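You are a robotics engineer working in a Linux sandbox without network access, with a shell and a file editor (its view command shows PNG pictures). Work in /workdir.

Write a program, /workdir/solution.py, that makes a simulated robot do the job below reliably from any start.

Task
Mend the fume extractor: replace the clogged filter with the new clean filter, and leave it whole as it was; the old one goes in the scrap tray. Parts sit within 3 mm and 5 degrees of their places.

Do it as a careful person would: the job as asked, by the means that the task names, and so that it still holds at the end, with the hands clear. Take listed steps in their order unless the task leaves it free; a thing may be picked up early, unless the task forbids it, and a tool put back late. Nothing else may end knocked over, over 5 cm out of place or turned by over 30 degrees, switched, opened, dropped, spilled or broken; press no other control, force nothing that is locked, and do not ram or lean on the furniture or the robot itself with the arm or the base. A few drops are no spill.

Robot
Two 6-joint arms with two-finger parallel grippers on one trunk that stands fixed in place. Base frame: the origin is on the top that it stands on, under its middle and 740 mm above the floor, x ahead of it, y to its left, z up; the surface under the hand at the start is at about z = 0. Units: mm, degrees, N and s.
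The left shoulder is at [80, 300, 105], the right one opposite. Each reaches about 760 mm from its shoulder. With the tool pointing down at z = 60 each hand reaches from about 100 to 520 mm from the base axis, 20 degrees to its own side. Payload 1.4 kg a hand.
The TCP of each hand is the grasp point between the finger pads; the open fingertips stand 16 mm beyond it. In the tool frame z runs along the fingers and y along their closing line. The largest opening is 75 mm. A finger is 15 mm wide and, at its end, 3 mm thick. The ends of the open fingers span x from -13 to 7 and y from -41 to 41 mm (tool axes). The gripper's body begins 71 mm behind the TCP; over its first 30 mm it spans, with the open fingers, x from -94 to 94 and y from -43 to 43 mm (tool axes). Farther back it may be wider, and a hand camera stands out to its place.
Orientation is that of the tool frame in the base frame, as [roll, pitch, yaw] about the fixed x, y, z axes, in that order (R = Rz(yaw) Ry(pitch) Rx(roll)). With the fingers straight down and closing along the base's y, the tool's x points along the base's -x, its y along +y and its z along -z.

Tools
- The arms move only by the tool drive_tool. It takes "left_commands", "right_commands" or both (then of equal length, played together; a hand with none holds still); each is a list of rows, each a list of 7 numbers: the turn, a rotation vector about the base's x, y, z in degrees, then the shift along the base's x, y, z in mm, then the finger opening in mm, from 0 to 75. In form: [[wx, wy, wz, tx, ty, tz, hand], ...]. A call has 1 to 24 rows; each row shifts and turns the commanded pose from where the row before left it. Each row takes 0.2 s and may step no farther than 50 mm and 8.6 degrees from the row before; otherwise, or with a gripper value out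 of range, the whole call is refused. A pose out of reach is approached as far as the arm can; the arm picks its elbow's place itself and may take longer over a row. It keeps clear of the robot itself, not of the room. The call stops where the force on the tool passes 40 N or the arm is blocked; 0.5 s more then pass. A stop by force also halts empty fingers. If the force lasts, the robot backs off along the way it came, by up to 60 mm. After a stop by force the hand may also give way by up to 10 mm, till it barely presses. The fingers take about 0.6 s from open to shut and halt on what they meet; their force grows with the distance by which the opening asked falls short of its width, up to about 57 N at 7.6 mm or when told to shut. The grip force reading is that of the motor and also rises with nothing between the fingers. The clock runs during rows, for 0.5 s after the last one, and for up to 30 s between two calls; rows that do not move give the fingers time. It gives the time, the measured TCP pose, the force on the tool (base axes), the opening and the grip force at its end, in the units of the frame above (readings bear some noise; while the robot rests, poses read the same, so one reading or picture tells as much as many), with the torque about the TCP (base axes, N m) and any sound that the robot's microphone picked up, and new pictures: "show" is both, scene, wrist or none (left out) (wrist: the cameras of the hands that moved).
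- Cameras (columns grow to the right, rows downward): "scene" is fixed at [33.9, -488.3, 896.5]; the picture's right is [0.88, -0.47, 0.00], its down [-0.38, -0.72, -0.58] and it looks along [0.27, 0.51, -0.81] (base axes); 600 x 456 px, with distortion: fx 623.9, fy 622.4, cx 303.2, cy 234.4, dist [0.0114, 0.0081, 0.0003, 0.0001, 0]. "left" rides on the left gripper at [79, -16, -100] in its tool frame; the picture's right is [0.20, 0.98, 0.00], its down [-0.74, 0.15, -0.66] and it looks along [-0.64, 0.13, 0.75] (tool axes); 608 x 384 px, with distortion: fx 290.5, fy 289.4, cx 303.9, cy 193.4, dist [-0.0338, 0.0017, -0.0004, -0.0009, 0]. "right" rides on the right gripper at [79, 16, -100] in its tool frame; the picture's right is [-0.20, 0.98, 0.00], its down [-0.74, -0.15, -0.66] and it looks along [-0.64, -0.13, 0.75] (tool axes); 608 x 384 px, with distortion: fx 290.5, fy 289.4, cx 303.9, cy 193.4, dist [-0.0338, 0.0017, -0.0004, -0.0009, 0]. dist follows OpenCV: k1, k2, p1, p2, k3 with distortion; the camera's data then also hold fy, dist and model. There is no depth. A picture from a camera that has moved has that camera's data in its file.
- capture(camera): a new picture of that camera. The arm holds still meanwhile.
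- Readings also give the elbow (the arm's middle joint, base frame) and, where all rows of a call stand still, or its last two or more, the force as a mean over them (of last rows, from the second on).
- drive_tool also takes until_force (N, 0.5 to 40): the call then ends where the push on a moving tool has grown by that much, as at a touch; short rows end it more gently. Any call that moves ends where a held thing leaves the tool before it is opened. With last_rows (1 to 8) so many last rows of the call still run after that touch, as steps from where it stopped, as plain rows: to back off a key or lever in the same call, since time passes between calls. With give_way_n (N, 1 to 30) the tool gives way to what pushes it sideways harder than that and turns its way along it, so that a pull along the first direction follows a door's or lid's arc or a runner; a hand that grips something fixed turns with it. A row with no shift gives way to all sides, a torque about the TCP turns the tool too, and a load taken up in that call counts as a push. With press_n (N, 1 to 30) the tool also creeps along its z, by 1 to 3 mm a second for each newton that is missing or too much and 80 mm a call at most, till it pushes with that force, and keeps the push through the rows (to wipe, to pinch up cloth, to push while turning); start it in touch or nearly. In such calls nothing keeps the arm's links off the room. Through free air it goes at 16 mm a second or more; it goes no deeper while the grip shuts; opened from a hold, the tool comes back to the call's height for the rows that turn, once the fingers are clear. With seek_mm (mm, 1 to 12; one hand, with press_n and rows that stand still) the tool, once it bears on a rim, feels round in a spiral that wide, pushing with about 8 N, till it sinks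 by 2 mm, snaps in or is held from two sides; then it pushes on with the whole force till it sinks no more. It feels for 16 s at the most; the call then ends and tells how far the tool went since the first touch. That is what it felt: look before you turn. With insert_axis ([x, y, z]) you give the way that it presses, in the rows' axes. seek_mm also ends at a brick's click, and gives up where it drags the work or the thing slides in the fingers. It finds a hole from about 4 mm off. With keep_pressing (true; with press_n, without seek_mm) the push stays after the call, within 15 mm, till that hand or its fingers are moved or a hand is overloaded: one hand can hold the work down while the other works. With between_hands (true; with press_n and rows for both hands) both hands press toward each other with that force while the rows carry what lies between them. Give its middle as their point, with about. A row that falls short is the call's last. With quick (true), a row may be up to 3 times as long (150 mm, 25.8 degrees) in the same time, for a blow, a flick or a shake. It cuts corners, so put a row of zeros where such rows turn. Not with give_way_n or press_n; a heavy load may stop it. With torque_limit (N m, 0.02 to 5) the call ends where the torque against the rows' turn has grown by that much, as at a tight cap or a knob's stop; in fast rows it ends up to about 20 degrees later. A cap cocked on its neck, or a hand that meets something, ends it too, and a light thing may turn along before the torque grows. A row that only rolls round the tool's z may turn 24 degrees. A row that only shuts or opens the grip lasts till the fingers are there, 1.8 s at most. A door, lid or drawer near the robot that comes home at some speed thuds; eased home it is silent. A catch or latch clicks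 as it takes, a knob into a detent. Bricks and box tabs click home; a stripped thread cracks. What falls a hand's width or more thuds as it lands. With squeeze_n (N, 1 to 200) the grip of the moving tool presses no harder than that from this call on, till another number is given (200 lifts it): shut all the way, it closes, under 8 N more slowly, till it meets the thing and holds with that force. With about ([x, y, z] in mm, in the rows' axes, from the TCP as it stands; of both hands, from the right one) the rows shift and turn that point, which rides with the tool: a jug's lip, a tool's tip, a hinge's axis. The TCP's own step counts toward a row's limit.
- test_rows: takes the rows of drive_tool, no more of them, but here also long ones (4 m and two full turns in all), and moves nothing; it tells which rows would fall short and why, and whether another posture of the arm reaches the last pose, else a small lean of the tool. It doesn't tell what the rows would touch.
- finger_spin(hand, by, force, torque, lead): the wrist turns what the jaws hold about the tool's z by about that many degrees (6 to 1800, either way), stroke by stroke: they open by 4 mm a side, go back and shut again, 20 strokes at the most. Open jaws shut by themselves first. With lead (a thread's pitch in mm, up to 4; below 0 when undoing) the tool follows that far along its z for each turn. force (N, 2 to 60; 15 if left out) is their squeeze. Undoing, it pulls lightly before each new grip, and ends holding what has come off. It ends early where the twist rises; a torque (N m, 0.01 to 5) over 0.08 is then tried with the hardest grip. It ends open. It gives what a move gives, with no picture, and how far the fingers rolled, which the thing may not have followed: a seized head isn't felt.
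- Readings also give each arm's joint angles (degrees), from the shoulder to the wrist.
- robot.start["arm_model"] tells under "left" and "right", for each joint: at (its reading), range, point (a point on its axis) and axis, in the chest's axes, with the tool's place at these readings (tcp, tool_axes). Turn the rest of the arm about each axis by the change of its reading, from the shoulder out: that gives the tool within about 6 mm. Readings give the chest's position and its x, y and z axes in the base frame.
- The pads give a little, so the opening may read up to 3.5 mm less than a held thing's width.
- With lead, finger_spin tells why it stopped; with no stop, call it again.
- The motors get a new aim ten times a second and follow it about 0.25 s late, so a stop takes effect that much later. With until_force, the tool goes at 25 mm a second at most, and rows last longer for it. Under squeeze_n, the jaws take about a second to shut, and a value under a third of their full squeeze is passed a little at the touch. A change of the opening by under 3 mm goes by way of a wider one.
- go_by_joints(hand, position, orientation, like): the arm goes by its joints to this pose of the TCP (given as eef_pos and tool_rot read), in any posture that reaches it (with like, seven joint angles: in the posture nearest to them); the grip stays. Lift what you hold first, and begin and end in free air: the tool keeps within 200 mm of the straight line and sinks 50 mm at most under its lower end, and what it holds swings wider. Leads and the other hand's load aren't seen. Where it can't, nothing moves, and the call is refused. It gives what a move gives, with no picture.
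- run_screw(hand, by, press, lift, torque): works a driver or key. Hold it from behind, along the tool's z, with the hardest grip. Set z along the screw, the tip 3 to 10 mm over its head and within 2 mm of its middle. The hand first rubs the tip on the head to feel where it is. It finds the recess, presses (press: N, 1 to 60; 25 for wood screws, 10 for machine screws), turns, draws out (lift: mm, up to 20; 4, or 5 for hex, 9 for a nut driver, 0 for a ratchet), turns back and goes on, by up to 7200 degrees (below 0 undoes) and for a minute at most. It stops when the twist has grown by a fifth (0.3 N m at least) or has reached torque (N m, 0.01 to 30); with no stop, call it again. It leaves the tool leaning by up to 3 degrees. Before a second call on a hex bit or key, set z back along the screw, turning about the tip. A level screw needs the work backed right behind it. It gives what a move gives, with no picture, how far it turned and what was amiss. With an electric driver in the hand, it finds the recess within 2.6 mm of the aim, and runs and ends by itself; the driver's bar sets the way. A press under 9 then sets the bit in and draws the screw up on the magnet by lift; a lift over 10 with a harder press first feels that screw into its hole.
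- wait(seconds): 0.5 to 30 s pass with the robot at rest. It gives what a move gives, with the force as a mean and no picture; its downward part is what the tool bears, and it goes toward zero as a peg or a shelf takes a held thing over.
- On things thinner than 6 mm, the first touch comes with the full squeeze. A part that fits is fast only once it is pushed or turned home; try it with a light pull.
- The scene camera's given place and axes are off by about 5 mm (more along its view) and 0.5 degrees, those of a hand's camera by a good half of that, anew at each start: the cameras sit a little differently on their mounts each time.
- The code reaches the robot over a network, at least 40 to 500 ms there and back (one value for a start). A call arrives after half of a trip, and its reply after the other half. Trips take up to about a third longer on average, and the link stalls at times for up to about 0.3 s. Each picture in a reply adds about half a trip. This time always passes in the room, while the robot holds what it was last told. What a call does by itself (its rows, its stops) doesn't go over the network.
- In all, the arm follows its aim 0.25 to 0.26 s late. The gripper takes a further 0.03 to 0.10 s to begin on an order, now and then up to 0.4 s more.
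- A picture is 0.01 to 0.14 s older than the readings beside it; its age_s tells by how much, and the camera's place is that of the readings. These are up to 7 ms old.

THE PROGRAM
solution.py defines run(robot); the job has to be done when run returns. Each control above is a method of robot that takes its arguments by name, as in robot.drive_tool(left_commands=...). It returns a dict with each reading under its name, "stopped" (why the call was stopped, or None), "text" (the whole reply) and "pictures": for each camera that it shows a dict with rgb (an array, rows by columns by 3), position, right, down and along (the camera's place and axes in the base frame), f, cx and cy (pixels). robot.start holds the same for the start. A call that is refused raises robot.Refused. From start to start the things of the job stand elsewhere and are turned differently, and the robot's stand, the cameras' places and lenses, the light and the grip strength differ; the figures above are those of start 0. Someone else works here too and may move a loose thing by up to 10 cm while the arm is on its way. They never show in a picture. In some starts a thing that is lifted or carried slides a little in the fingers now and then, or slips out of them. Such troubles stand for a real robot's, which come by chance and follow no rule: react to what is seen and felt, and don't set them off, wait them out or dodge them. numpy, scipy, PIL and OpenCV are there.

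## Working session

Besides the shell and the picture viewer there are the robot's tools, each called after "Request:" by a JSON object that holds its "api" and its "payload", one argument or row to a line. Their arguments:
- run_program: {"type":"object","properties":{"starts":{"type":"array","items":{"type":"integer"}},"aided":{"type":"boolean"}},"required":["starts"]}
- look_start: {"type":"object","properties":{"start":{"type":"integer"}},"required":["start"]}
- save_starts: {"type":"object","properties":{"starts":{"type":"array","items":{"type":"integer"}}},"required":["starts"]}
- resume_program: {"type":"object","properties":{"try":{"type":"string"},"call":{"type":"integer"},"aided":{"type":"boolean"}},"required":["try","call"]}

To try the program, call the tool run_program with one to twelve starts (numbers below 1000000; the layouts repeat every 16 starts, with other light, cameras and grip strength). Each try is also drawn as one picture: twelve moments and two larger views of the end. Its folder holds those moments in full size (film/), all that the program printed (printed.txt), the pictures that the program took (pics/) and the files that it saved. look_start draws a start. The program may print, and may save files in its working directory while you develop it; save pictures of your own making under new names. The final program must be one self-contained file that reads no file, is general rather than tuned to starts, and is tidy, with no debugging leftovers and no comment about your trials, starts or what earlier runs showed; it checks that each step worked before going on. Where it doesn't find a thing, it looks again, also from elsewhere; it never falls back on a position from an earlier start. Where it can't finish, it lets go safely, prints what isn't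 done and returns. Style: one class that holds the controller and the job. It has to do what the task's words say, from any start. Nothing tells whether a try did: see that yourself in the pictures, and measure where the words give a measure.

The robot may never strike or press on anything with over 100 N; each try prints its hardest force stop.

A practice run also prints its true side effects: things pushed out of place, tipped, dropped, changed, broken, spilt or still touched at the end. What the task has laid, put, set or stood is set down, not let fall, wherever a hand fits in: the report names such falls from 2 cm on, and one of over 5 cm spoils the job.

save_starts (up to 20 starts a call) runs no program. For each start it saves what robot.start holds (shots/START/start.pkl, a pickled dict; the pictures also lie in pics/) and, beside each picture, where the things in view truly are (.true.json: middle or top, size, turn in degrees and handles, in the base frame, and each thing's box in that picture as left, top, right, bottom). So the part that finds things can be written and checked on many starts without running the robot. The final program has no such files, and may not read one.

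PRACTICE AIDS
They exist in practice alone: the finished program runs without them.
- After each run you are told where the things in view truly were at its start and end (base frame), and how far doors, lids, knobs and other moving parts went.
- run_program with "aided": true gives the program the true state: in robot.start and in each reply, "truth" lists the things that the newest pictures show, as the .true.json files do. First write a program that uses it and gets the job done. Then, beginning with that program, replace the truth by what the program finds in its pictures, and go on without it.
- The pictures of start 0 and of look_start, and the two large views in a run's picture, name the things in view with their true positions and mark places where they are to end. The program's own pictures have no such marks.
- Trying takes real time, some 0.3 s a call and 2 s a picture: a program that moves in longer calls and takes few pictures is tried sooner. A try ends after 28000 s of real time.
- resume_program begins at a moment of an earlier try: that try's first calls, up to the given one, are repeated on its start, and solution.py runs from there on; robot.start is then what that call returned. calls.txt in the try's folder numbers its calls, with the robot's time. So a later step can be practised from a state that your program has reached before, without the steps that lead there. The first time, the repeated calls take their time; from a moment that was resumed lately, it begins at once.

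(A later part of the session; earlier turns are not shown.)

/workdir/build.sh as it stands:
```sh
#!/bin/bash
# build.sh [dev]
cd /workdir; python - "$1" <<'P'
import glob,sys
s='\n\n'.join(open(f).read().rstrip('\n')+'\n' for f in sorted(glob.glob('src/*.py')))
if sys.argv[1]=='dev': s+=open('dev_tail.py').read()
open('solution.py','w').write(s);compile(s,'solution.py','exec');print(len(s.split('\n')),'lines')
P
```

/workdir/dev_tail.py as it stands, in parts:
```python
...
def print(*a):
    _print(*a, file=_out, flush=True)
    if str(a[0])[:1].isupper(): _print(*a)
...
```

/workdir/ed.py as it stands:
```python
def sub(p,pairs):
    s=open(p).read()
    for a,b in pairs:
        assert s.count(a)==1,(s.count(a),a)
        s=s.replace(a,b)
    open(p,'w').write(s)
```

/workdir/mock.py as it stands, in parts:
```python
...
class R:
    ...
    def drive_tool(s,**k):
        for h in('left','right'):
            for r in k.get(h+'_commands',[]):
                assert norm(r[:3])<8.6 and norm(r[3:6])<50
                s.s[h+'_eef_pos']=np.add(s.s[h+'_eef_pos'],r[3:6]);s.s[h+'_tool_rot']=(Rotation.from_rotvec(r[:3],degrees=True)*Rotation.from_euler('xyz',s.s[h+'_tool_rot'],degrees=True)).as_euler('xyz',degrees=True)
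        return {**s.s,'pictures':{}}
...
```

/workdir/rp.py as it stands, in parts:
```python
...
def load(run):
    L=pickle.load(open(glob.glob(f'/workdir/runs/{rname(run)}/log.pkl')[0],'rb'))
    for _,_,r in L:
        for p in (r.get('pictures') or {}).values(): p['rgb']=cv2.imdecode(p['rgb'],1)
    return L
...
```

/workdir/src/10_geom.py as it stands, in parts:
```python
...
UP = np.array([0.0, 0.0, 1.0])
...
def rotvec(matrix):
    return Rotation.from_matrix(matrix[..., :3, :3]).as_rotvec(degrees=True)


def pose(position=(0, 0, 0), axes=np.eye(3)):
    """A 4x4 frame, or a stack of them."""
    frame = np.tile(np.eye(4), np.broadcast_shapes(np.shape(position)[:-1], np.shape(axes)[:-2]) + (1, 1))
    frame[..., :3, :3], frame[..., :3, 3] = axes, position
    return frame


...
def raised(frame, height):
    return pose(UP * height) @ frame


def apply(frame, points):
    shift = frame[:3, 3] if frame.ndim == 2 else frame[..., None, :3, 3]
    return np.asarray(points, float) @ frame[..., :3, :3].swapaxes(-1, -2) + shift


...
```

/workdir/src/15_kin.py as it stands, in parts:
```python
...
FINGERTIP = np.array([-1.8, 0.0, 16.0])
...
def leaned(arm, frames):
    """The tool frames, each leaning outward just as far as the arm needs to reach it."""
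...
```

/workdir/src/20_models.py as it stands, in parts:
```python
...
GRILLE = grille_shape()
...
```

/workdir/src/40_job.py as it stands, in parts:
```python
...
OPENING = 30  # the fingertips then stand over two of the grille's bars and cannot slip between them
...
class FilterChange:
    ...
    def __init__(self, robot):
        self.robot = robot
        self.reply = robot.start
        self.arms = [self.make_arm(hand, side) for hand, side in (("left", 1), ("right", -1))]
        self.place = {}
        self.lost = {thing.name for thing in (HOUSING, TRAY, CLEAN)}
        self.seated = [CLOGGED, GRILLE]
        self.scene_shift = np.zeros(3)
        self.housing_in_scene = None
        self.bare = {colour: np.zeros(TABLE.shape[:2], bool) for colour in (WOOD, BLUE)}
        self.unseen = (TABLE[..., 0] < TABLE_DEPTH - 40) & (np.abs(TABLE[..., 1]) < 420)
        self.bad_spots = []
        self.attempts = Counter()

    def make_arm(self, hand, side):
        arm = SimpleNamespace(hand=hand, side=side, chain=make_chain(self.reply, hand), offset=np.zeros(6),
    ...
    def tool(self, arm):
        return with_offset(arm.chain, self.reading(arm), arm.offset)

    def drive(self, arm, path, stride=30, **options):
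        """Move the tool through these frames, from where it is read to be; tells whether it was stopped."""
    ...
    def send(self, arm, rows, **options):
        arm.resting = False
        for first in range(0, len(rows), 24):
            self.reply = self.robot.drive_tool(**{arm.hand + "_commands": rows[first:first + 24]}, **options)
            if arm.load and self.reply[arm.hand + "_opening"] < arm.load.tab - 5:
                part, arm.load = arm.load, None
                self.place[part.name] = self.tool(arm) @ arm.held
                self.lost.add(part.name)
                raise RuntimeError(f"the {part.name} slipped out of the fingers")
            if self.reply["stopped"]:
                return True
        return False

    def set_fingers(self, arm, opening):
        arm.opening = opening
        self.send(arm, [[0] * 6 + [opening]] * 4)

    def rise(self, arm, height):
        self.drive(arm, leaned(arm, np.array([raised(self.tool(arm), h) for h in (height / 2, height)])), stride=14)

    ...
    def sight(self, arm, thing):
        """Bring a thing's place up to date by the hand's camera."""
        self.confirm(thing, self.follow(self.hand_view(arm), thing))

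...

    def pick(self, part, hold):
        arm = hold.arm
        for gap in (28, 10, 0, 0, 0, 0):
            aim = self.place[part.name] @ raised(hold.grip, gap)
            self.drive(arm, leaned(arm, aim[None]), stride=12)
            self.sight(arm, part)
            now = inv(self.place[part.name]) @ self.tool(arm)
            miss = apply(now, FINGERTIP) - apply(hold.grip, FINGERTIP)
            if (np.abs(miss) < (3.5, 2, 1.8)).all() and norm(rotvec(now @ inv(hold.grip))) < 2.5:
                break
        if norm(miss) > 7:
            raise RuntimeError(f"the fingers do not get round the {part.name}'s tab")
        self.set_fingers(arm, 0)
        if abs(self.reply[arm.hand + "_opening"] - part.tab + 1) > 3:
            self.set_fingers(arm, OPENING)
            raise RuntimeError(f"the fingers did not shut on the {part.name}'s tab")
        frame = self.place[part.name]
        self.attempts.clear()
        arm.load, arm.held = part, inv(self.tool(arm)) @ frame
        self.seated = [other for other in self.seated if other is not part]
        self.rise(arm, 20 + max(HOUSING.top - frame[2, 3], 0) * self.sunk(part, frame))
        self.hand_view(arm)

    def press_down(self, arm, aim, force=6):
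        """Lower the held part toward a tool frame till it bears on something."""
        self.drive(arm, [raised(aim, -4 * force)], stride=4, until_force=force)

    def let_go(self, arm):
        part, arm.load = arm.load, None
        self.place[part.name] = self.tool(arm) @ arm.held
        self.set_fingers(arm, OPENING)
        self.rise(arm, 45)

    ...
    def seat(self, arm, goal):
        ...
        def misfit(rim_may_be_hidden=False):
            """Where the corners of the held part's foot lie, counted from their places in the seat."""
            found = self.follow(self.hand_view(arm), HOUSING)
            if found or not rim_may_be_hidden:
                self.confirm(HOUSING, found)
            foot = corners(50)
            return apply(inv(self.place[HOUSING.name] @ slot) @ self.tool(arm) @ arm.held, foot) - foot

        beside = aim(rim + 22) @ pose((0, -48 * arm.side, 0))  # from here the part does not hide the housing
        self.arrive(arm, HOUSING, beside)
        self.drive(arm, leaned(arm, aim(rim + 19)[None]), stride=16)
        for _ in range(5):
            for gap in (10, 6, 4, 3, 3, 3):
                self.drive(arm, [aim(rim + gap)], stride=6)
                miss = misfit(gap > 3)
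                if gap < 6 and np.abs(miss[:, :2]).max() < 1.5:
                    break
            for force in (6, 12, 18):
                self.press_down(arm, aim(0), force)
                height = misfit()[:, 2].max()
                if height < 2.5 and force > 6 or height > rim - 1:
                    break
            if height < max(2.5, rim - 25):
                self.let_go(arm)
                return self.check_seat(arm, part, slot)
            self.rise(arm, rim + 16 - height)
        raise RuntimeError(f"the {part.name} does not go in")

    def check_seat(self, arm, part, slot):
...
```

```bash
cd /workdir
for d in runs/01[0134]_*; do echo -n "$(basename $d): $(grep -o "heard: [a-z ,]*" $d/dev.txt | tr '\n' ' ' | sed 's/heard: //g') | "; done; echo; tail -14 runs/014_start200/dev.txt | cut -c1-170; python - <<'E'
from rp import *
L=load((14,200))
for k in range(len(L)-12,len(L)):
    n,a,r=L[k]
    if n=='drive_tool':
        h='left' if 'left_commands' in a else 'right';print(k,a.get('until_force'),r[h+'_eef_pos'],r[h+'_wrist_force'],[x for x in r if x not in L[0][2]], {x:r[x] for x in r if 'heard' in x or 'sound' in x})
E
```

```text
010_start19: pop snap  | 010_start21: pop snap  | 010_start23: pop snap  | 010_start27: pop snap  | 010_start29: pop snap  | 010_start31: pop snap  | 010_start32: pop snap  | 010_start34: pop snap  | 011_start100:  | 011_start101:  | 011_start102: pop snap  | 011_start103: pop snap  | 011_start104: pop snap  | 011_start105: pop snap  | 011_start106: pop snap  | 011_start107: pop  | 011_start108:  | 011_start109: pop snap  | 011_start110:  | 011_start111: pop snap  | 013_start100: pop snap  | 013_start107: pop snap  | 013_start111: pop snap pop snap  | 014_start200: pop  | 014_start201: pop snap  | 014_start202: pop snap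  | 014_start203: pop snap  | 014_start204: pop snap  | 014_start205: pop snap  | 014_start206: pop snap  | 014_start207: pop snap  | 014_start208: pop snap  | 014_start209: pop snap  | 014_start210: pop snap  | 014_start211: pop snap  | 
   held changed  -0.5   0.2  -2.9   0.2   1.6  -0.0
  #91 t135 extract s0.83 sc47 at [276.4  27.8   2.5] tilt 1.3 yaw 118.0 | part  18.0 -35.8 108.8  -1.9  -0.3   6.1
  cal right [ 0.   0.3 -0.3 -2.   0.8 -0.2] z 1.1 tilt 0.5 
  #94 t140 extract s0.94 sc24 at [273.4  24.6  -1. ] tilt 0.6 yaw 118.4 | part   1.5   0.7 102.7   0.4   0.2  -0.3
  #96 t141 extract s0.95 sc24 at [273.2  24.7  -0.9] tilt 0.5 yaw 118.5 | part   0.3  -0.4  98.4  -0.1   0.1  -0.3
  #98 t143 extract s0.94 sc24 at [273.2  25.5  -1.5] tilt 0.4 yaw 118.4 | part  -0.3   0.3  96.1  -0.4   0.1  -0.3
   #99 stopped in row 6 (right hand): touch  [-0.2, 0.5, 0.0]
  #100 t145 extract s0.90 sc39 at [272.4  24.9  -1. ] tilt 0.3 yaw 118.5 | part   0.1  -0.5  87.7  -0.5  -0.5  -0.0
   #101 stopped in row 5 (right hand): touch  [-1.2, -2.1, -1.6]
  #102 t147 extract s0.91 sc43 at [272.   24.5  -1.3] tilt 0.5 yaw 118.4 | part   0.1  -0.0  87.5  -0.5  -0.3  -0.1
#102 t147 let go 272.4  25.2  86.2  -0.0  -0.1 118.4
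  #105 t151 grille s0.75 sc104 at [272.5  24.4  86.5] tilt 0.3 yaw 118.3 | tip [ 1.2 -1.3 43.8]
  #105 t151 extract s0.93 sc48 at [271.9  23.8  -1.3] tilt 0.7 yaw 118.3
The filter is changed.
95 None [263.8, 19.9, 128.7] [1.3, 3.7, 0.8] ['left_mean force', 'right_mean force', "right joints allow a turn about the tool's z of"] {}
97 None [264.0, 19.4, 125.8] [0.3, 0.3, 0.4] ['left_mean force', 'right_mean force', "right joints allow a turn about the tool's z of"] {}
99 6 [263.8, 20.1, 117.7] [-0.2, 0.5, 0.0] ["right joints allow a turn about the tool's z of", 'stopped in row 6 (right hand)'] {}
101 12 [263.9, 20.1, 117.2] [-1.2, -2.1, -1.6] ["right joints allow a turn about the tool's z of", 'stopped in row 5 (right hand)'] {}
103 None [264.0, 20.0, 116.9] [-0.9, -1.2, -0.9] ['left_mean force', 'right_mean force', "right joints allow a turn about the tool's z of"] {}
104 None [264.7, 20.9, 156.1] [0.3, 0.5, 0.2] ['left_mean force', 'right_mean force', "right joints allow a turn about the tool's z of"] {}
106 None [237.5, -335.4, 170.3] [1.1, -0.2, 0.3] ['left_mean force', 'right_mean force', "right joints allow a turn about the tool's z of"] {}
```

```bash
cd /workdir; python - <<'E'
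import pickle,glob
for d in sorted(glob.glob('runs/01[0134]_*')):
    L=pickle.load(open(d+'/log.pkl','rb'));o=[]
    for k,(n,a,r) in enumerate(L):
        if 'snap' in r.get('text',''): o.append((k,n[:5],a.get('until_force')));keep=r
    if o:print(d[5:],o,end='; ')
print();print({k:v for k,v in keep.items() if 'snap' in str(v) and k!='text'});print(keep['text'][-400:])
E
grep -n -A22 "route grille right pitch -*0 value 10.4" runs/013_start111/dev.txt | cut -c1-150; grep -h -o "heard: .*\]" runs/*/dev.txt | sed "s/'\].*//" | sort | uniq -c
```

```text
010_start19 [(98, 'drive', 6)]; 010_start21 [(99, 'drive', 6)]; 010_start23 [(100, 'drive', 6)]; 010_start27 [(98, 'drive', 6)]; 010_start29 [(100, 'drive', 6)]; 010_start31 [(108, 'drive', 12)]; 010_start32 [(100, 'drive', 12)]; 010_start34 [(121, 'drive', 6)]; 011_start102 [(122, 'drive', 6)]; 011_start103 [(100, 'drive', 6)]; 011_start104 [(100, 'drive', 12)]; 011_start105 [(100, 'drive', 12)]; 011_start106 [(98, 'drive', 6)]; 011_start109 [(107, 'drive', 12)]; 011_start111 [(124, 'drive', 18)]; 013_start100 [(113, 'drive', 6)]; 013_start107 [(187, 'drive', 12)]; 013_start111 [(136, 'drive', 6), (147, 'drive', 6)]; 014_start201 [(96, 'drive', 6)]; 014_start202 [(96, 'drive', 6)]; 014_start203 [(99, 'drive', 6)]; 014_start204 [(117, 'drive', 6)]; 014_start205 [(95, 'drive', 6)]; 014_start206 [(105, 'drive', 6)]; 014_start207 [(110, 'drive', 18)]; 014_start208 [(116, 'drive', 12)]; 014_start209 [(119, 'drive', 6)]; 014_start210 [(104, 'drive', None)]; 014_start211 [(100, 'drive', 6)]; 
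{'heard': 'snap'}
0.0, 104.5, 85.9, 90.9, -10.1]
right_elbow: [31.9, -295.0, 365.0]
left joints allow a turn about the tool's z of: [90.0, -150.0]
chest position: [-0.0, 0.0, 105.1]
chest axes: [[1.0, 0.0, 0.0], [0.0, 1.0, 0.0], [0.0, 0.0, 1.0]]
heard: snap
stopped in row 7 (left hand): the force on the tool changed by as much as was asked; the commanded pose now lies on the row's line, as far along as the tool got
60:#93 t158 route grille right pitch 0 value 10.4 goal [362.6 -37.5  86. ] 121 True
61-  #95 t163 extract s0.78 sc64 at [359.1 -37.    1.4] tilt 1.4 yaw 127.3 | part  -9.0 -54.4 112.7  -4.6  -1.3  -6.8
62-  cal right [ 0.   0.2 -0.1  2.1 -0.   0.3] z 0.7 tilt 0.6 [-6.5 -5.5  0.7]
63-  #98 t168 extract s0.82 sc16 at [350.3 -33.6  -0.1] tilt 0.6 yaw 127.3 | part  -4.8   0.6 102.7   0.1  -0.1  -0.1
64-  #100 t170 extract s0.90 sc19 at [350.8 -33.4  -0.4] tilt 0.5 yaw 127.3 | part  -0.4   0.0 100.3  -0.0   0.3   0.5
65-  #102 t172 extract s0.90 sc22 at [350.4 -33.   -0.3] tilt 0.3 yaw 127.1 | part  -0.1   0.9  93.9   0.0   0.6   0.7
66-   #103 stopped in row 5 (right hand): touch  [-1.2, -1.2, -0.5]
67-  #104 t174 extract s0.86 sc35 at [350.4 -33.1  -0.8] tilt 0.3 yaw 127.2 | part   0.6  -0.8  88.9  -0.8  -0.0   0.1
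68-   #105 stopped in row 6 (right hand): touch  [-1.1, -2.0, -2.1]
69-  #106 t177 extract s0.84 sc31 at [350.4 -33.   -1.1] tilt 0.3 yaw 127.2 | part   0.8   1.5  92.6  -1.1  -0.5   0.1
70-  #109 t181 extract s0.85 sc14 at [350.8 -33.3  -0.6] tilt 0.2 yaw 127.2 | part   0.4  -0.2 101.4  -0.3  -0.1  -0.2
71-  #111 t183 extract s0.91 sc22 at [350.5 -33.3  -0.7] tilt 0.2 yaw 127.1 | part   0.5   0.4  98.3   0.0   0.2  -0.1
72-  #113 t185 extract s0.94 sc24 at [350.7 -33.3  -0.9] tilt 0.3 yaw 127.2 | part   0.5   0.2  96.7   0.0   0.4  -0.1
73-   #114 stopped in row 5 (right hand): touch  [-0.2, 0.8, 0.1]
74-  #115 t187 extract s0.86 sc35 at [350.6 -33.3  -0.9] tilt 0.1 yaw 127.1 | part   0.5  -0.6  88.5  -0.6   0.1  -0.1
75-   #116 stopped in row 6 (right hand): touch  [-2.4, -2.0, -0.5]
76-  #117 t190 extract s0.86 sc35 at [350.6 -33.6  -1.1] tilt 0.0 yaw 127.1 | part   0.5   0.6  90.9  -0.8  -0.3  -0.1
77-  #120 t193 extract s0.94 sc7 at [349.9 -33.3  -0.9] tilt 0.0 yaw 127.3 | part  -0.6  -0.8 102.8  -0.2  -0.2  -0.2
78-  #122 t195 extract s0.92 sc22 at [349.6 -32.7  -0.9] tilt 0.3 yaw 127.3 | part  -0.3   0.7  97.2   0.1   0.3  -0.0
79-  #124 t197 extract s0.94 sc23 at [349.6 -32.7  -1. ] tilt 0.3 yaw 127.3 | part  -0.1   0.3  97.2  -0.1   0.3  -0.0
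80-   #125 stopped in row 6 (right hand): touch  [-0.7, -0.3, 0.3]
81-  #126 t200 extract s0.86 sc36 at [350.1 -33.2  -1. ] tilt 0.3 yaw 127.2 | part   0.2  -0.2  87.9  -0.8  -0.1   0.1
82-   #127 stopped in row 7 (right hand): touch  [-1.5, -2.3, -0.8]
     49 heard: pop
     44 heard: snap
      1 heard: thud
```

```bash
cd /workdir; sed -n 83,112p runs/013_start111/dev.txt | cut -c1-140; python - <<'E'
from rp import *
L=load((13,111))
for k in (101,103,105,107,134,136,138,140):
    n,a,r=L[k]
    if n=='drive_tool':print(k,a.get('until_force'),r['right_eef_pos'],r['right_tool_rot'],r['right_wrist_force'],r.get('heard'),(r['stopped'] or '')[30:])
E
```

```text
  #128 t203 extract s0.85 sc32 at [349.8 -33.4  -1.4] tilt 0.3 yaw 127.1 | part   0.3   1.9  91.5  -0.6  -0.5   0.3
  #131 t206 extract s0.87 sc18 at [350.  -33.4  -0.8] tilt 0.4 yaw 127.3 | part  -0.1   0.1 102.1  -0.1   0.0  -0.0
  #133 t208 extract s0.93 sc23 at [349.8 -33.3  -0.8] tilt 0.4 yaw 127.2 | part   0.0   0.6  97.2   0.2   0.3   0.1
  #135 t210 extract s0.94 sc24 at [349.6 -33.1  -0.9] tilt 0.4 yaw 127.3 | part   0.0  -0.4  97.2  -0.1   0.2   0.0
   #136 stopped in row 5 (right hand): touch ['heard: snap'] [1.6, 0.9, -0.2]
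   held changed  -0.3  -0.0  -1.9  -0.1  -0.3   0.2
  #137 t212 extract s0.89 sc41 at [349.3 -33.4  -0.9] tilt 1.0 yaw 127.1 | part   0.3  -0.0  86.7  -0.7  -0.2   0.2
   #138 stopped in row 7 (right hand): touch ['heard: pop'] [-2.8, -2.5, -1.8]
  #139 t215 extract s0.88 sc37 at [349.2 -33.5  -1.1] tilt 1.2 yaw 127.1 | part   0.1   1.6  90.4  -1.2  -0.1   0.2
  #142 t219 extract s0.87 sc17 at [349.2 -33.7  -0.9] tilt 1.2 yaw 127.2 | part   0.2   0.3 101.7  -0.4  -0.3  -0.4
  #144 t221 extract s0.85 sc13 at [348.9 -33.7  -0.8] tilt 1.3 yaw 127.3 | part  -0.3  -1.2  98.6  -0.5  -0.0  -0.2
  #146 t223 extract s0.94 sc24 at [348.6 -33.7  -0.8] tilt 1.3 yaw 127.4 | part  -0.3  -1.2  96.8   0.2   0.0   0.0
   #147 stopped in row 5 (right hand): touch ['heard: snap'] [-0.4, 0.1, -1.8]
  #148 t225 extract s0.89 sc41 at [348.7 -33.9  -0.6] tilt 1.5 yaw 127.2 | part   0.2   0.1  86.2  -0.4  -0.2   0.2
   #149 stopped in row 6 (right hand): touch  [-1.7, -1.8, -2.6]
  #150 t228 extract s0.89 sc41 at [348.5 -34.3  -0.9] tilt 1.6 yaw 127.2 | part   0.2   0.1  86.2  -0.5  -0.2   0.2
#150 t228 let go 350.3 -33.0  85.3   1.0   1.0 127.4
  #153 t232 grille s0.75 sc107 at [350.4 -33.4  85.5] tilt 0.8 yaw 127.3 | tip [-0.8 -1.6 46.9]
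  #153 t232 extract s0.89 sc44 at [349.  -35.1  -1.3] tilt 1.5 yaw 127.2
The filter is changed.
101 None [355.6, -29.2, 123.7] [177.4, 0.4, 127.9] [1.7, 0.7, -0.1] None 
103 6 [356.5, -28.2, 118.3] [176.6, -0.2, 127.5] [-1.2, -1.2, -0.5] None  the force on the tool changed by as much as was asked; the commanded pose now lies on the row's line, as far along as the tool got
105 12 [354.3, -29.4, 121.7] [175.7, -0.5, 127.4] [-1.1, -2.0, -2.1] None  the force on the tool changed by as much as was asked; the commanded pose now lies on the row's line, as far along as the tool got
107 None [356.4, -28.1, 130.8] [177.0, -0.1, 127.4] [-1.2, -1.4, -0.3] None 
134 None [357.3, -28.0, 126.3] [177.5, -0.3, 127.6] [0.0, -0.1, 0.6] None 
136 6 [357.1, -27.6, 117.8] [177.6, -0.5, 127.5] [1.6, 0.9, -0.2] snap  the force on the tool changed by as much as was asked; the commanded pose now lies on the row's line, as far along as the tool got
138 12 [355.7, -28.7, 121.4] [176.4, -0.6, 127.6] [-2.8, -2.5, -1.8] pop  the force on the tool changed by as much as was asked; the commanded pose now lies on the row's line, as far along as the tool got
140 None [356.9, -28.4, 133.6] [177.6, -0.6, 127.3] [-1.5, 0.1, -0.4] None 
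```

```bash
cd /workdir
sed -n 98,104p runs/014_start200/calls.txt | cut -c1-100; cat > solution.py <<'E'
def run(robot):
    def show(t, r): print(t, r['right_eef_pos'], r['right_tool_rot'], r['right_wrist_force'], r.get('heard'), r['stopped'], r['time_s'])
    show('start', robot.start)
    still = [[0] * 7]
    for f in (10, 18):
        r = robot.drive_tool(right_commands=still * 8, press_n=f, insert_axis=[0, 0, -1]); show('press %d' % f, r)
        print([l for l in r['text'].split('\n') if 'press' in l or 'push' in l])
    show('open', robot.drive_tool(right_commands=[[0] * 6 + [30]] * 4))
    show('up', robot.drive_tool(right_commands=[[0] * 5 + [9, 30]] * 5))
E
```

```text
98 142.9 s capture
99 145.1 s drive_tool
100 145.2 s capture
101 147.1 s drive_tool
102 147.2 s capture
103 149.1 s drive_tool
104 150.9 s drive_tool
```

Request:
{"api": "resume_program", "payload": {
  "try": "014_start200",
  "call": 99
}}

```text
start 200: the program ran to its end; ended at 153 s after 4 calls; force stops 0; side effects: none; picture: runs/015_start200/film.png
truly, at the start (base frame, mm): fume extractor middle [259.0, 29.0, 46.0], turned -59.0 degrees; clean filter middle [258.0, 252.0, 22.0], turned 3.0 degrees; intake grille middle [259.0, 29.0, 100.0], turned -59.0 degrees; clogged filter middle [259.0, 29.0, 67.0], turned -59.0 degrees; blue parts board middle [294.0, 276.0, 5.0], turned -89.0 degrees; scrap tray middle [280.0, -223.0, 14.0], turned -116.0 degrees; orange t-shirt middle [464.0, -509.0, 39.0], its own corners (two of the hem, then the upper outer ends) [[440.0, -449.0, 5.0], [487.0, -500.0, 5.0], [454.0, -617.0, 5.0], [425.0, -534.0, 5.0]], the middle of its top edge [443.0, -525.0, 81.0], 17% lying open; washing basket middle [372.0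, -528.0, 43.0], turned -90.0 degrees; extractor leaflet middle [576.0, 71.0, 133.0], turned -94.0 degrees; green plug middle [143.0, 645.0, 6.0], turned 90.0 degrees
truly, at the end (base frame, mm): fume extractor middle [259.0, 29.0, 46.0], turned -59.0 degrees; clean filter middle [259.0, 30.0, 67.0], turned -60.0 degrees; intake grille middle [259.0, 29.0, 100.0], turned -60.0 degrees; clogged filter middle [280.0, -225.0, 21.0], turned -26.0 degrees; scrap top [280.0, -223.0, 4.0], turned -116.0 degrees; blue parts board middle [294.0, 276.0, 5.0], turned -89.0 degrees; scrap tray middle [280.0, -223.0, 14.0], turned -116.0 degrees; extractor leaflet middle [576.0, 71.0, 133.0], turned -94.0 degrees; blue plug middle [269.0, 640.0, 6.0], turned 90.0 degrees; red plug middle [227.0, 652.0, 6.0], turned 90.0 degrees; orange plug middle [185.0, 680.0, 6.0], turned 90.0 degrees
start [263.7, 20.1, 117.5] [-178.6, -1.9, 118.4] [-1.4, -0.5, 0.6] None stopped in row 6 (right hand): the force on the tool changed by as much as was asked; the commanded pose now lies on the row's line, as far along as the tool got 145.1
press 10 [264.1, 20.3, 117.0] [-179.6, -2.3, 118.4] [1.5, 1.3, 8.6] None None 147.2
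[]
press 18 [263.6, 21.3, 114.7] [179.5, -3.2, 118.6] [1.9, 0.6, 15.0] snap None 149.4
[]
open [267.1, 24.6, 103.7] [179.3, -3.4, 118.6] [-0.1, -0.5, 7.1] None None 151.0
up [264.7, 20.5, 132.1] [-178.5, -2.2, 118.4] [-2.7, -2.7, -1.5] None None 152.6
```

```bash
cd /workdir; cat > solution.py <<'E'
def run(robot):
    def show(t, r): print(t, r['right_eef_pos'], r['right_tool_rot'], r['right_wrist_force'], r.get('heard'), r['stopped'], r['time_s'], r['right_opening'])
    show('start', robot.start)
    still = [[0] * 7]
    for f, n in ((18, 8), (2, 10)):
        r = robot.drive_tool(right_commands=still * n, press_n=f, insert_axis=[0, 0, -1]); show('press %d' % f, r)
    show('open', robot.drive_tool(right_commands=[[0] * 6 + [30]] * 4))
    show('up', robot.drive_tool(right_commands=[[0] * 5 + [9, 30]] * 5))
    show('up', robot.drive_tool(right_commands=[[0, -5, 0, 0, 0, 12, 30]] * 5 + [[0] * 6 + [30]] * 3))
    show('air', robot.drive_tool(right_commands=[[0] * 6 + [30]] * 5, press_n=10, insert_axis=[0, 0, -1]))
E
```

```text
(no output)
```

Request:
{"api": "resume_program", "payload": {
  "try": "013_start111",
  "call": 103
}}

```text
start 111: the program ran to its end; ended at 187 s after 6 calls; force stops 0; side effects: none; picture: runs/016_start111/film.png
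truly, at the start (base frame, mm): fume extractor middle [361.0, -32.0, 46.0], turned -58.0 degrees; clean filter middle [312.0, 231.0, 22.0], turned -109.0 degrees; intake grille middle [361.0, -32.0, 100.0], turned -58.0 degrees; clogged filter middle [361.0, -32.0, 67.0], turned -58.0 degrees; scrap top [346.0, -280.0, 4.0], turned -94.0 degrees; scrap tray middle [346.0, -280.0, 14.0], turned -94.0 degrees; blue parts board middle [310.0, 236.0, 5.0], turned -88.0 degrees; extractor leaflet middle [584.0, -107.0, 133.0], turned -88.0 degrees; blue plug middle [269.0, 540.0, 6.0], turned 90.0 degrees; orange t-shirt middle [464.0, -609.0, 39.0], its own corners (two of the hem, then the upper outer ends) [[440.0, -549.0, 5.0], [487.0, -600.0, 5.0], [454.0, -717.0, 5.0], [425.0, -634.0, 5.0]], the middle of its top edge [443.0, -625.0, 81.0], 17% lying open; washing basket middle [372.0, -628.0, 43.0], turned -90.0 degrees; green t-shirt middle [257.0, -638.0, 39.0], its own corners (two of the hem, then the upper outer ends) [[338.0, -643.0, 6.0], [262.0, -661.0, 5.0], [241.0, -540.0, 5.0], [318.0, -711.0, 7.0]], the middle of its top edge [165.0, -585.0, 6.0], 17% lying open
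truly, at the end (base frame, mm): fume extractor middle [361.0, -32.0, 46.0], turned -58.0 degrees; clean filter middle [361.0, -31.0, 67.0], turned 123.0 degrees; intake grille middle [361.0, -32.0, 100.0], turned -58.0 degrees; clogged filter middle [346.0, -298.0, 21.0], turned -95.0 degrees; scrap top [346.0, -280.0, 4.0], turned -94.0 degrees; blue parts board middle [310.0, 236.0, 5.0], turned -88.0 degrees; extractor leaflet middle [584.0, -107.0, 133.0], turned -88.0 degrees; blue plug middle [269.0, 540.0, 6.0], turned 90.0 degrees; scrap tray middle [346.0, -280.0, 14.0], turned -94.0 degrees
start [356.4, -28.1, 118.2] [176.6, -0.2, 127.5] [-0.9, -1.1, -1.7] None stopped in row 5 (right hand): the force on the tool changed by as much as was asked; the commanded pose now lies on the row's line, as far along as the tool got 174.5 11.2
press 18 [356.2, -27.9, 116.7] [174.3, -0.5, 127.4] [2.9, 0.1, 15.4] None None 176.9 11.2
press 2 [356.3, -28.0, 116.9] [174.9, -0.5, 127.4] [-0.6, -1.4, 4.0] None None 179.6 11.2
open [356.3, -28.3, 113.9] [175.1, -0.5, 127.4] [-1.4, -2.3, 2.3] snap None 181.4 30.4
up [356.6, -29.1, 147.7] [176.5, -0.3, 127.3] [-1.8, -0.8, -1.8] None None 183.2 30.4
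up [356.5, -27.9, 205.9] [157.0, 14.6, 124.8] [0.1, 1.0, 0.0] None None 185.6 30.4
air [355.7, -27.3, 184.6] [156.9, 14.6, 124.8] [1.5, 2.3, 1.6] None None 187.3 30.4
```

```bash
cd /workdir
python - <<'E'
from ed import sub
sub('src/40_job.py',[
("        self.attempts = Counter()\n","        self.attempts = Counter()\n        self.latched = True\n"),
("""            if arm.load and self.reply[arm.hand + "_opening"] < arm.load.tab - 5:
""","""            heard = self.reply.get("heard") or ""  # the grille's catch snaps as it takes and pops as it lets go
            self.latched = (self.latched or "snap" in heard) and "pop" not in heard
            if arm.load and self.reply[arm.hand + "_opening"] < arm.load.tab - 5:
"""),
('''    def pick(self, part, hold):
        arm = hold.arm
        for gap in (28, 10, 0, 0, 0, 0):
            aim = self.place[part.name] @ raised(hold.grip, gap)
            self.drive(arm, leaned(arm, aim[None]), stride=12)
            self.sight(arm, part)
            now = inv(self.place[part.name]) @ self.tool(arm)
            miss = apply(now, FINGERTIP) - apply(hold.grip, FINGERTIP)
            if (np.abs(miss) < (3.5, 2, 1.8)).all() and norm(rotvec(now @ inv(hold.grip))) < 2.5:
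                break
        if norm(miss) > 7:
            raise RuntimeError(f"the fingers do not get round the {part.name}'s tab")
        self.set_fingers(arm, 0)
''','''    def close_in(self, arm, part, aim):
        """Bring the tool down to a frame given in the part's own, looking again after each step."""
        for gap in (28, 10, 0, 0, 0, 0):
            self.drive(arm, leaned(arm, (self.place[part.name] @ raised(aim, gap))[None]), stride=12)
            self.sight(arm, part)
            now = inv(self.place[part.name]) @ self.tool(arm)
            miss = apply(now, FINGERTIP) - apply(aim, FINGERTIP)
            if (np.abs(miss) < (3.5, 2, 1.8)).all() and norm(rotvec(now @ inv(aim))) < 2.5:
                break
        if norm(miss) > 7:
            raise RuntimeError(f"the fingers do not get to the {part.name}'s tab")

    def pick(self, part, hold):
        arm = hold.arm
        self.close_in(arm, part, hold.grip)
        self.set_fingers(arm, 0)
'''),
('''        beside = aim(rim + 22) @''','''        self.latched = False
        beside = aim(rim + 22) @'''),
('''            for force in (6, 12, 18):
                self.press_down(arm, aim(0), force)
                height = misfit()[:, 2].max()
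                if height < 2.5 and force > 6 or height > rim - 1:
                    break
            if height < max(2.5, rim - 25):
                self.let_go(arm)
                return self.check_seat(arm, part, slot)
            self.rise(arm, rim + 16 - height)
        raise RuntimeError(f"the {part.name} does not go in")
''','''            for force in (6,) if part is GRILLE else (6, 12, 18):
                self.press_down(arm, aim(0), force)
                height = misfit()[:, 2].max()
                if height < 2.5 and force > 6 or height > rim - 1:
                    break
            if self.latched or height < max(4.5, rim - 25):
                self.let_go(arm)
                if part is GRILLE and not self.latched:
                    self.snap_in(arm)
                return self.check_seat(arm, part, slot)
            self.rise(arm, rim + 16 - height)
        raise RuntimeError(f"the {part.name} does not go in")

    def snap_in(self, arm):
        """Push on the grille's tab with the shut fingers till the catch takes; in a grip it would go in askew."""
        self.set_fingers(arm, 0)
        axes = (inv(self.place[GRILLE.name]) @ self.tool(arm))[:3, :3]
        self.close_in(arm, GRILLE, pose(UP * (GRILLE.top + 6) - axes @ FINGERTIP, axes))
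        for force in (14, 21, 28):
            if self.send(arm, [[0] * 7] * 10, press_n=force, insert_axis=[0, 0, -1]) or self.latched:
                break
        self.rise(arm, 45 + force)
        self.set_fingers(arm, OPENING)
        if not self.latched:
            raise RuntimeError("the grille does not snap in")
'''),
])
E
./build.sh dev; sed -n '/def seat/,/def carry/p' src/40_job.py
```

```text
1302 lines
    def seat(self, arm, goal):
        """Line the held part up over the housing by the camera, and lower it into its seat."""
        part, slot = arm.load, inv(self.level(HOUSING)) @ goal
        rim = HOUSING.top - part.seat

        def aim(height):
            return self.place[HOUSING.name] @ raised(slot, height) @ inv(arm.held)

        def misfit(rim_may_be_hidden=False):
            """Where the corners of the held part's foot lie, counted from their places in the seat."""
            found = self.follow(self.hand_view(arm), HOUSING)
            if found or not rim_may_be_hidden:
                self.confirm(HOUSING, found)
            foot = corners(50)
            return apply(inv(self.place[HOUSING.name] @ slot) @ self.tool(arm) @ arm.held, foot) - foot

        self.latched = False
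        beside = aim(rim + 22) @ pose((0, -48 * arm.side, 0))  # from here the part does not hide the housing
        self.arrive(arm, HOUSING, beside)
        self.drive(arm, leaned(arm, aim(rim + 19)[None]), stride=16)
        for _ in range(5):
            for gap in (10, 6, 4, 3, 3, 3):
                self.drive(arm, [aim(rim + gap)], stride=6)
                miss = misfit(gap > 3)
                if gap < 6 and np.abs(miss[:, :2]).max() < 1.5:
                    break
            for force in (6,) if part is GRILLE else (6, 12, 18):
                self.press_down(arm, aim(0), force)
                height = misfit()[:, 2].max()
                if height < 2.5 and force > 6 or height > rim - 1:
                    break
            if self.latched or height < max(4.5, rim - 25):
                self.let_go(arm)
                if part is GRILLE and not self.latched:
                    self.snap_in(arm)
                return self.check_seat(arm, part, slot)
            self.rise(arm, rim + 16 - height)
        raise RuntimeError(f"the {part.name} does not go in")

    def snap_in(self, arm):
        """Push on the grille's tab with the shut fingers till the catch takes; in a grip it would go in askew."""
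        self.set_fingers(arm, 0)
        axes = (inv(self.place[GRILLE.name]) @ self.tool(arm))[:3, :3]
        self.close_in(arm, GRILLE, pose(UP * (GRILLE.top + 6) - axes @ FINGERTIP, axes))
        for force in (14, 21, 28):
            if self.send(arm, [[0] * 7] * 10, press_n=force, insert_axis=[0, 0, -1]) or self.latched:
                break
        self.rise(arm, 45 + force)
        self.set_fingers(arm, OPENING)
        if not self.latched:
            raise RuntimeError("the grille does not snap in")

    def check_seat(self, arm, part, slot):
        view = self.hand_view(arm)
        self.confirm(part, self.follow(view, part))
        frame = self.place[part.name]
        self.confirm(HOUSING, self.follow(view if self.sunk(part, frame) else without(view, part, frame), HOUSING))
        miss = inv(self.place[HOUSING.name] @ slot) @ frame
        if norm(miss[:3, 3]) > 2.5 or norm(rotvec(miss)) > 2.5:
            raise RuntimeError(f"the {part.name} does not sit right")
        self.seated.append(part)

    def carry(self, part, target):
```

Request:
{"api": "run_program", "payload": {
  "starts": [200,111,207,208],
  "aided": true
}}

```text
start 200: the program ran to its end; ended at 163 s after 112 calls; force stops 0; side effects: none; picture: runs/017_start200/film.png
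truly, at the start (base frame, mm): fume extractor middle [259.0, 29.0, 46.0], turned -59.0 degrees; clean filter middle [258.0, 252.0, 22.0], turned 3.0 degrees; intake grille middle [259.0, 29.0, 100.0], turned -59.0 degrees; clogged filter middle [259.0, 29.0, 67.0], turned -59.0 degrees; blue parts board middle [294.0, 276.0, 5.0], turned -89.0 degrees; scrap tray middle [280.0, -223.0, 14.0], turned -116.0 degrees; orange t-shirt middle [464.0, -509.0, 39.0], its own corners (two of the hem, then the upper outer ends) [[440.0, -449.0, 5.0], [487.0, -500.0, 5.0], [454.0, -617.0, 5.0], [425.0, -534.0, 5.0]], the middle of its top edge [443.0, -525.0, 81.0], 17% lying open; washing basket middle [372.0, -528.0, 43.0], turned -90.0 degrees; extractor leaflet middle [576.0, 71.0, 133.0], turned -94.0 degrees; green plug middle [143.0, 645.0, 6.0], turned 90.0 degrees
truly, at the end (base frame, mm): fume extractor middle [259.0, 29.0, 46.0], turned -59.0 degrees; clean filter middle [259.0, 30.0, 67.0], turned -59.0 degrees; intake grille middle [259.0, 29.0, 100.0], turned -59.0 degrees; clogged filter middle [275.0, -224.0, 21.0], turned -26.0 degrees; scrap top [280.0, -223.0, 4.0], turned -116.0 degrees; blue parts board middle [294.0, 276.0, 5.0], turned -89.0 degrees; scrap tray middle [280.0, -223.0, 14.0], turned -116.0 degrees; green t-shirt middle [257.0, -538.0, 39.0], its own corners (two of the hem, then the upper outer ends) [[338.0, -543.0, 6.0], [262.0, -561.0, 5.0], [241.0, -440.0, 5.0], [318.0, -611.0, 7.0]], the middle of its top edge [165.0, -485.0, 6.0], 17% lying open; washing basket middle [372.0, -528.0, 43.0], turned -90.0 degrees; orange t-shirt middle [464.0, -509.0, 39.0], its own corners (two of the hem, then the upper outer ends) [[440.0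, -449.0, 5.0], [487.0, -500.0, 5.0], [454.0, -617.0, 5.0], [425.0, -534.0, 5.0]], the middle of its top edge [443.0, -525.0, 81.0], 17% lying open; blue plug middle [269.0, 640.0, 6.0], turned 90.0 degrees; red plug middle [227.0, 652.0, 6.0], turned 90.0 degrees; orange plug middle [185.0, 680.0, 6.0], turned 90.0 degrees; extractor leaflet middle [576.0, 71.0, 133.0], turned -94.0 degrees
The filter is changed.

start 111: the program ran to its end; ended at 216 s after 126 calls; force stops 0; side effects: none; picture: runs/017_start111/film.png
truly, at the start (base frame, mm): fume extractor middle [361.0, -32.0, 46.0], turned -58.0 degrees; clean filter middle [312.0, 231.0, 22.0], turned -109.0 degrees; intake grille middle [361.0, -32.0, 100.0], turned -58.0 degrees; clogged filter middle [361.0, -32.0, 67.0], turned -58.0 degrees; scrap top [346.0, -280.0, 4.0], turned -94.0 degrees; scrap tray middle [346.0, -280.0, 14.0], turned -94.0 degrees; blue parts board middle [310.0, 236.0, 5.0], turned -88.0 degrees; extractor leaflet middle [584.0, -107.0, 133.0], turned -88.0 degrees; blue plug middle [269.0, 540.0, 6.0], turned 90.0 degrees; orange t-shirt middle [464.0, -609.0, 39.0], its own corners (two of the hem, then the upper outer ends) [[440.0, -549.0, 5.0], [487.0, -600.0, 5.0], [454.0, -717.0, 5.0], [425.0, -634.0, 5.0]], the middle of its top edge [443.0, -625.0, 81.0], 17% lying open; washing basket middle [372.0, -628.0, 43.0], turned -90.0 degrees; green t-shirt middle [257.0, -638.0, 39.0], its own corners (two of the hem, then the upper outer ends) [[338.0, -643.0, 6.0], [262.0, -661.0, 5.0], [241.0, -540.0, 5.0], [318.0, -711.0, 7.0]], the middle of its top edge [165.0, -585.0, 6.0], 17% lying open
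truly, at the end (base frame, mm): fume extractor middle [361.0, -32.0, 46.0], turned -58.0 degrees; clean filter middle [361.0, -32.0, 67.0], turned -58.0 degrees; intake grille middle [361.0, -32.0, 100.0], turned -58.0 degrees; clogged filter middle [349.0, -272.0, 21.0], turned -94.0 degrees; scrap top [346.0, -280.0, 4.0], turned -94.0 degrees; scrap tray middle [346.0, -280.0, 14.0], turned -94.0 degrees; blue parts board middle [310.0, 236.0, 5.0], turned -88.0 degrees; blue plug middle [269.0, 540.0, 6.0], turned 90.0 degrees; green t-shirt middle [257.0, -638.0, 39.0], its own corners (two of the hem, then the upper outer ends) [[338.0, -643.0, 6.0], [262.0, -661.0, 5.0], [241.0, -540.0, 5.0], [318.0, -711.0, 7.0]], the middle of its top edge [165.0, -585.0, 6.0], 17% lying open; washing basket middle [372.0, -628.0, 43.0], turned -90.0 degrees; orange t-shirt middle [464.0, -609.0, 39.0], its own corners (two of the hem, then the upper outer ends) [[440.0, -549.0, 5.0], [487.0, -600.0, 5.0], [454.0, -717.0, 5.0], [425.0, -634.0, 5.0]], the middle of its top edge [443.0, -625.0, 81.0], 17% lying open; extractor leaflet middle [584.0, -107.0, 133.0], turned -88.0 degrees
Trying again: the scrap tray has moved.
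Trying again: the clean filter has moved.
The filter is changed.

start 207: the program ran to its end; ended at 190 s after 116 calls; force stops 0; side effects: none; picture: runs/017_start207/film.png
truly, at the start (base frame, mm): fume extractor middle [361.0, -32.0, 46.0], turned -58.0 degrees; clean filter middle [312.0, 231.0, 22.0], turned -109.0 degrees; intake grille middle [361.0, -32.0, 100.0], turned -58.0 degrees; clogged filter middle [361.0, -32.0, 67.0], turned -58.0 degrees; scrap top [346.0, -280.0, 4.0], turned -94.0 degrees; scrap tray middle [346.0, -280.0, 14.0], turned -94.0 degrees; blue parts board middle [310.0, 236.0, 5.0], turned -88.0 degrees; extractor leaflet middle [584.0, -107.0, 133.0], turned -88.0 degrees; orange t-shirt middle [464.0, -609.0, 39.0], its own corners (two of the hem, then the upper outer ends) [[440.0, -549.0, 5.0], [487.0, -600.0, 5.0], [454.0, -717.0, 5.0], [425.0, -634.0, 5.0]], the middle of its top edge [443.0, -625.0, 81.0], 17% lying open; washing basket middle [372.0, -628.0, 43.0], turned -90.0 degrees
truly, at the end (base frame, mm): fume extractor middle [361.0, -32.0, 46.0], turned -58.0 degrees; clean filter middle [361.0, -31.0, 67.0], turned -58.0 degrees; intake grille middle [361.0, -32.0, 100.0], turned -58.0 degrees; clogged filter middle [351.0, -275.0, 21.0], turned -95.0 degrees; scrap top [346.0, -280.0, 4.0], turned -94.0 degrees; scrap tray middle [346.0, -280.0, 14.0], turned -94.0 degrees; blue parts board middle [310.0, 236.0, 5.0], turned -88.0 degrees; blue plug middle [269.0, 540.0, 6.0], turned 90.0 degrees; green t-shirt middle [257.0, -638.0, 39.0], its own corners (two of the hem, then the upper outer ends) [[338.0, -643.0, 6.0], [262.0, -661.0, 5.0], [241.0, -540.0, 5.0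], [318.0, -711.0, 7.0]], the middle of its top edge [165.0, -585.0, 6.0], 17% lying open; washing basket middle [372.0, -628.0, 43.0], turned -90.0 degrees; orange t-shirt middle [464.0, -609.0, 39.0], its own corners (two of the hem, then the upper outer ends) [[440.0, -549.0, 5.0], [487.0, -600.0, 5.0], [454.0, -717.0, 5.0], [425.0, -634.0, 5.0]], the middle of its top edge [443.0, -625.0, 81.0], 17% lying open; extractor leaflet middle [584.0, -107.0, 133.0], turned -88.0 degrees
The filter is changed.

start 208: the program ran to its end; ended at 184 s after 127 calls; force stops 0; side effects: none; picture: runs/017_start208/film.png
truly, at the start (base frame, mm): fume extractor middle [255.0, -29.0, 46.0], turned -53.0 degrees; clean filter middle [452.0, 73.0, 17.0], turned -29.0 degrees; intake grille middle [255.0, -29.0, 100.0], turned -53.0 degrees; clogged filter middle [255.0, -29.0, 67.0], turned -53.0 degrees; scrap top [387.0, -239.0, 4.0], turned -96.0 degrees; blue parts board middle [359.0, 285.0, 5.0], turned -98.0 degrees; scrap tray middle [387.0, -239.0, 14.0], turned -96.0 degrees; orange t-shirt middle [514.0, -559.0, 39.0], its own corners (two of the hem, then the upper outer ends) [[490.0, -499.0, 5.0], [537.0, -550.0, 5.0], [504.0, -667.0, 5.0], [475.0, -584.0, 5.0]], the middle of its top edge [493.0, -575.0, 81.0], 17% lying open; washing basket middle [422.0, -578.0, 43.0], turned -90.0 degrees; green t-shirt middle [307.0, -588.0, 39.0], its own corners (two of the hem, then the upper outer ends) [[388.0, -593.0, 6.0], [312.0, -611.0, 5.0], [291.0, -490.0, 5.0], [368.0, -661.0, 7.0]], the middle of its top edge [215.0, -535.0, 6.0], 17% lying open; extractor leaflet middle [638.0, -12.0, 133.0], turned -89.0 degrees
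truly, at the end (base frame, mm): fume extractor middle [255.0, -29.0, 46.0], turned -53.0 degrees; clean filter middle [256.0, -28.0, 67.0], turned -53.0 degrees; intake grille middle [255.0, -29.0, 100.0], turned -53.0 degrees; clogged filter middle [388.0, -237.0, 21.0], turned -97.0 degrees; scrap top [387.0, -239.0, 4.0], turned -96.0 degrees; blue parts board middle [359.0, 285.0, 5.0], turned -98.0 degrees; scrap tray middle [387.0, -239.0, 14.0], turned -96.0 degrees; green t-shirt middle [307.0, -588.0, 39.0], its own corners (two of the hem, then the upper outer ends) [[388.0, -593.0, 6.0], [312.0, -611.0, 5.0], [291.0, -490.0, 5.0], [368.0, -661.0, 7.0]], the middle of its top edge [215.0, -535.0, 6.0], 17% lying open; washing basket middle [422.0, -578.0, 43.0], turned -90.0 degrees; orange t-shirt middle [514.0, -559.0, 39.0], its own corners (two of the hem, then the upper outer ends) [[490.0, -499.0, 5.0], [537.0, -550.0, 5.0], [504.0, -667.0, 5.0], [475.0, -584.0, 5.0]], the middle of its top edge [493.0, -575.0, 81.0], 17% lying open
Trying again: the clean filter is not where it was.
The filter is changed.
```

```bash
cd /workdir
for d in runs/017_*; do echo "== $d"; tac $d/dev.txt | sed '/let go/q' | tac | cut -c1-130; grep -h "heard" $d/dev.txt | cut -c1-90; done
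```

```text
== runs/017_start111
#122 t206 let go 352.8 -28.9  86.8   0.9  -0.2 127.5
  #125 t210 grille s0.72 sc96 at [354.8 -29.3  86.6] tilt 0.5 yaw 127.3 | tip [ 1.6 -1.6 50.1]
  #125 t210 extract s0.91 sc45 at [354.7 -29.5  -0.2] tilt 0.4 yaw 127.2
The filter is changed.
   #25 None ['heard: pop'] [-0.2, -0.1, -0.6]
   #121 stopped in row 5 (right hand): touch ['heard: snap'] [-4.6, -4.2, -5.4]
== runs/017_start200
#98 t141 let go 272.5  26.2  86.2  -0.6  -0.9 118.8
#101 t146 shut 0.0 43.4
  #103 t148 grille s0.74 sc110 at [271.5  26.3  86.6] tilt 0.2 yaw 118.9 | tip [-1.   0.9 49.3]
  #105 t149 grille s0.76 sc114 at [272.8  26.   86.3] tilt 0.3 yaw 118.7 | tip [ 1.   0.6 39.7]
  #107 t151 grille s0.78 sc118 at [273.   25.9  86. ] tilt 0.3 yaw 118.6 | tip [ 1.4  0.5 25.5]
   #108 None ['heard: snap'] [0.3, -1.7, 11.0]
  #111 t157 grille s0.72 sc100 at [272.8  25.8  85.3] tilt 0.5 yaw 118.6 | tip [ 1.9 -0.4 49.2]
  #111 t157 extract s0.91 sc47 at [272.4  25.2  -1.6] tilt 0.4 yaw 118.7
The filter is changed.
   #19 None ['heard: pop'] [-0.6, -0.3, -1.0]
   #108 None ['heard: snap'] [0.3, -1.7, 11.0]
== runs/017_start207
#102 t167 let go 351.3 -31.1  87.7  -0.7  -0.8 127.1
#105 t173 shut 0.0 43.7
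  #107 t174 grille s0.70 sc96 at [350.7 -30.7  86.6] tilt 0.5 yaw 127.2 | tip [-0.5  0.7 53.5]
  #109 t176 grille s0.70 sc98 at [351.6 -31.2  86.4] tilt 0.8 yaw 127.1 | tip [ 2.   0.5 38.6]
  #111 t178 grille s0.70 sc93 at [352.4 -32.   86.4] tilt 0.8 yaw 126.9 | tip [ 2.   1.2 24.2]
   #112 None ['heard: snap'] [0.0, -1.5, 10.4]
  #115 t185 grille s0.68 sc85 at [351.3 -30.8  85.3] tilt 0.6 yaw 127.0 | tip [ 0.2  1.  47. ]
  #115 t185 extract s0.88 sc43 at [350.9 -31.4  -1.5] tilt 0.4 yaw 127.3
The filter is changed.
   #18 None ['heard: pop'] [-1.5, -0.4, -1.4]
   #112 None ['heard: snap'] [0.0, -1.5, 10.4]
== runs/017_start208
#113 t163 let go 266.8 -27.8  87.1  -0.5  -0.9 128.4
#116 t168 shut 0.0 42.2
  #118 t170 grille s0.74 sc110 at [266.5 -27.8  86.9] tilt 0.2 yaw 128.5 | tip [-0.6 -0.7 53.5]
  #120 t171 grille s0.77 sc118 at [266.4 -27.7  86.8] tilt 0.4 yaw 128.4 | tip [ 0.1  0.7 36.4]
  #122 t173 grille s0.75 sc108 at [266.5 -27.5  86.9] tilt 0.4 yaw 128.3 | tip [ 0.1  0.2 24.9]
   #123 None ['heard: snap'] [0.7, -2.4, 13.6]
  #126 t179 grille s0.72 sc96 at [267.2 -28.   85.9] tilt 0.5 yaw 128.3 | tip [ 1.7 -0.7 52.5]
  #126 t179 extract s0.88 sc42 at [267.1 -28.3  -1.1] tilt 0.3 yaw 128.4
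The filter is changed.
   #23 None ['heard: pop'] [-0.6, -1.4, -0.9]
   #123 None ['heard: snap'] [0.7, -2.4, 13.6]
```

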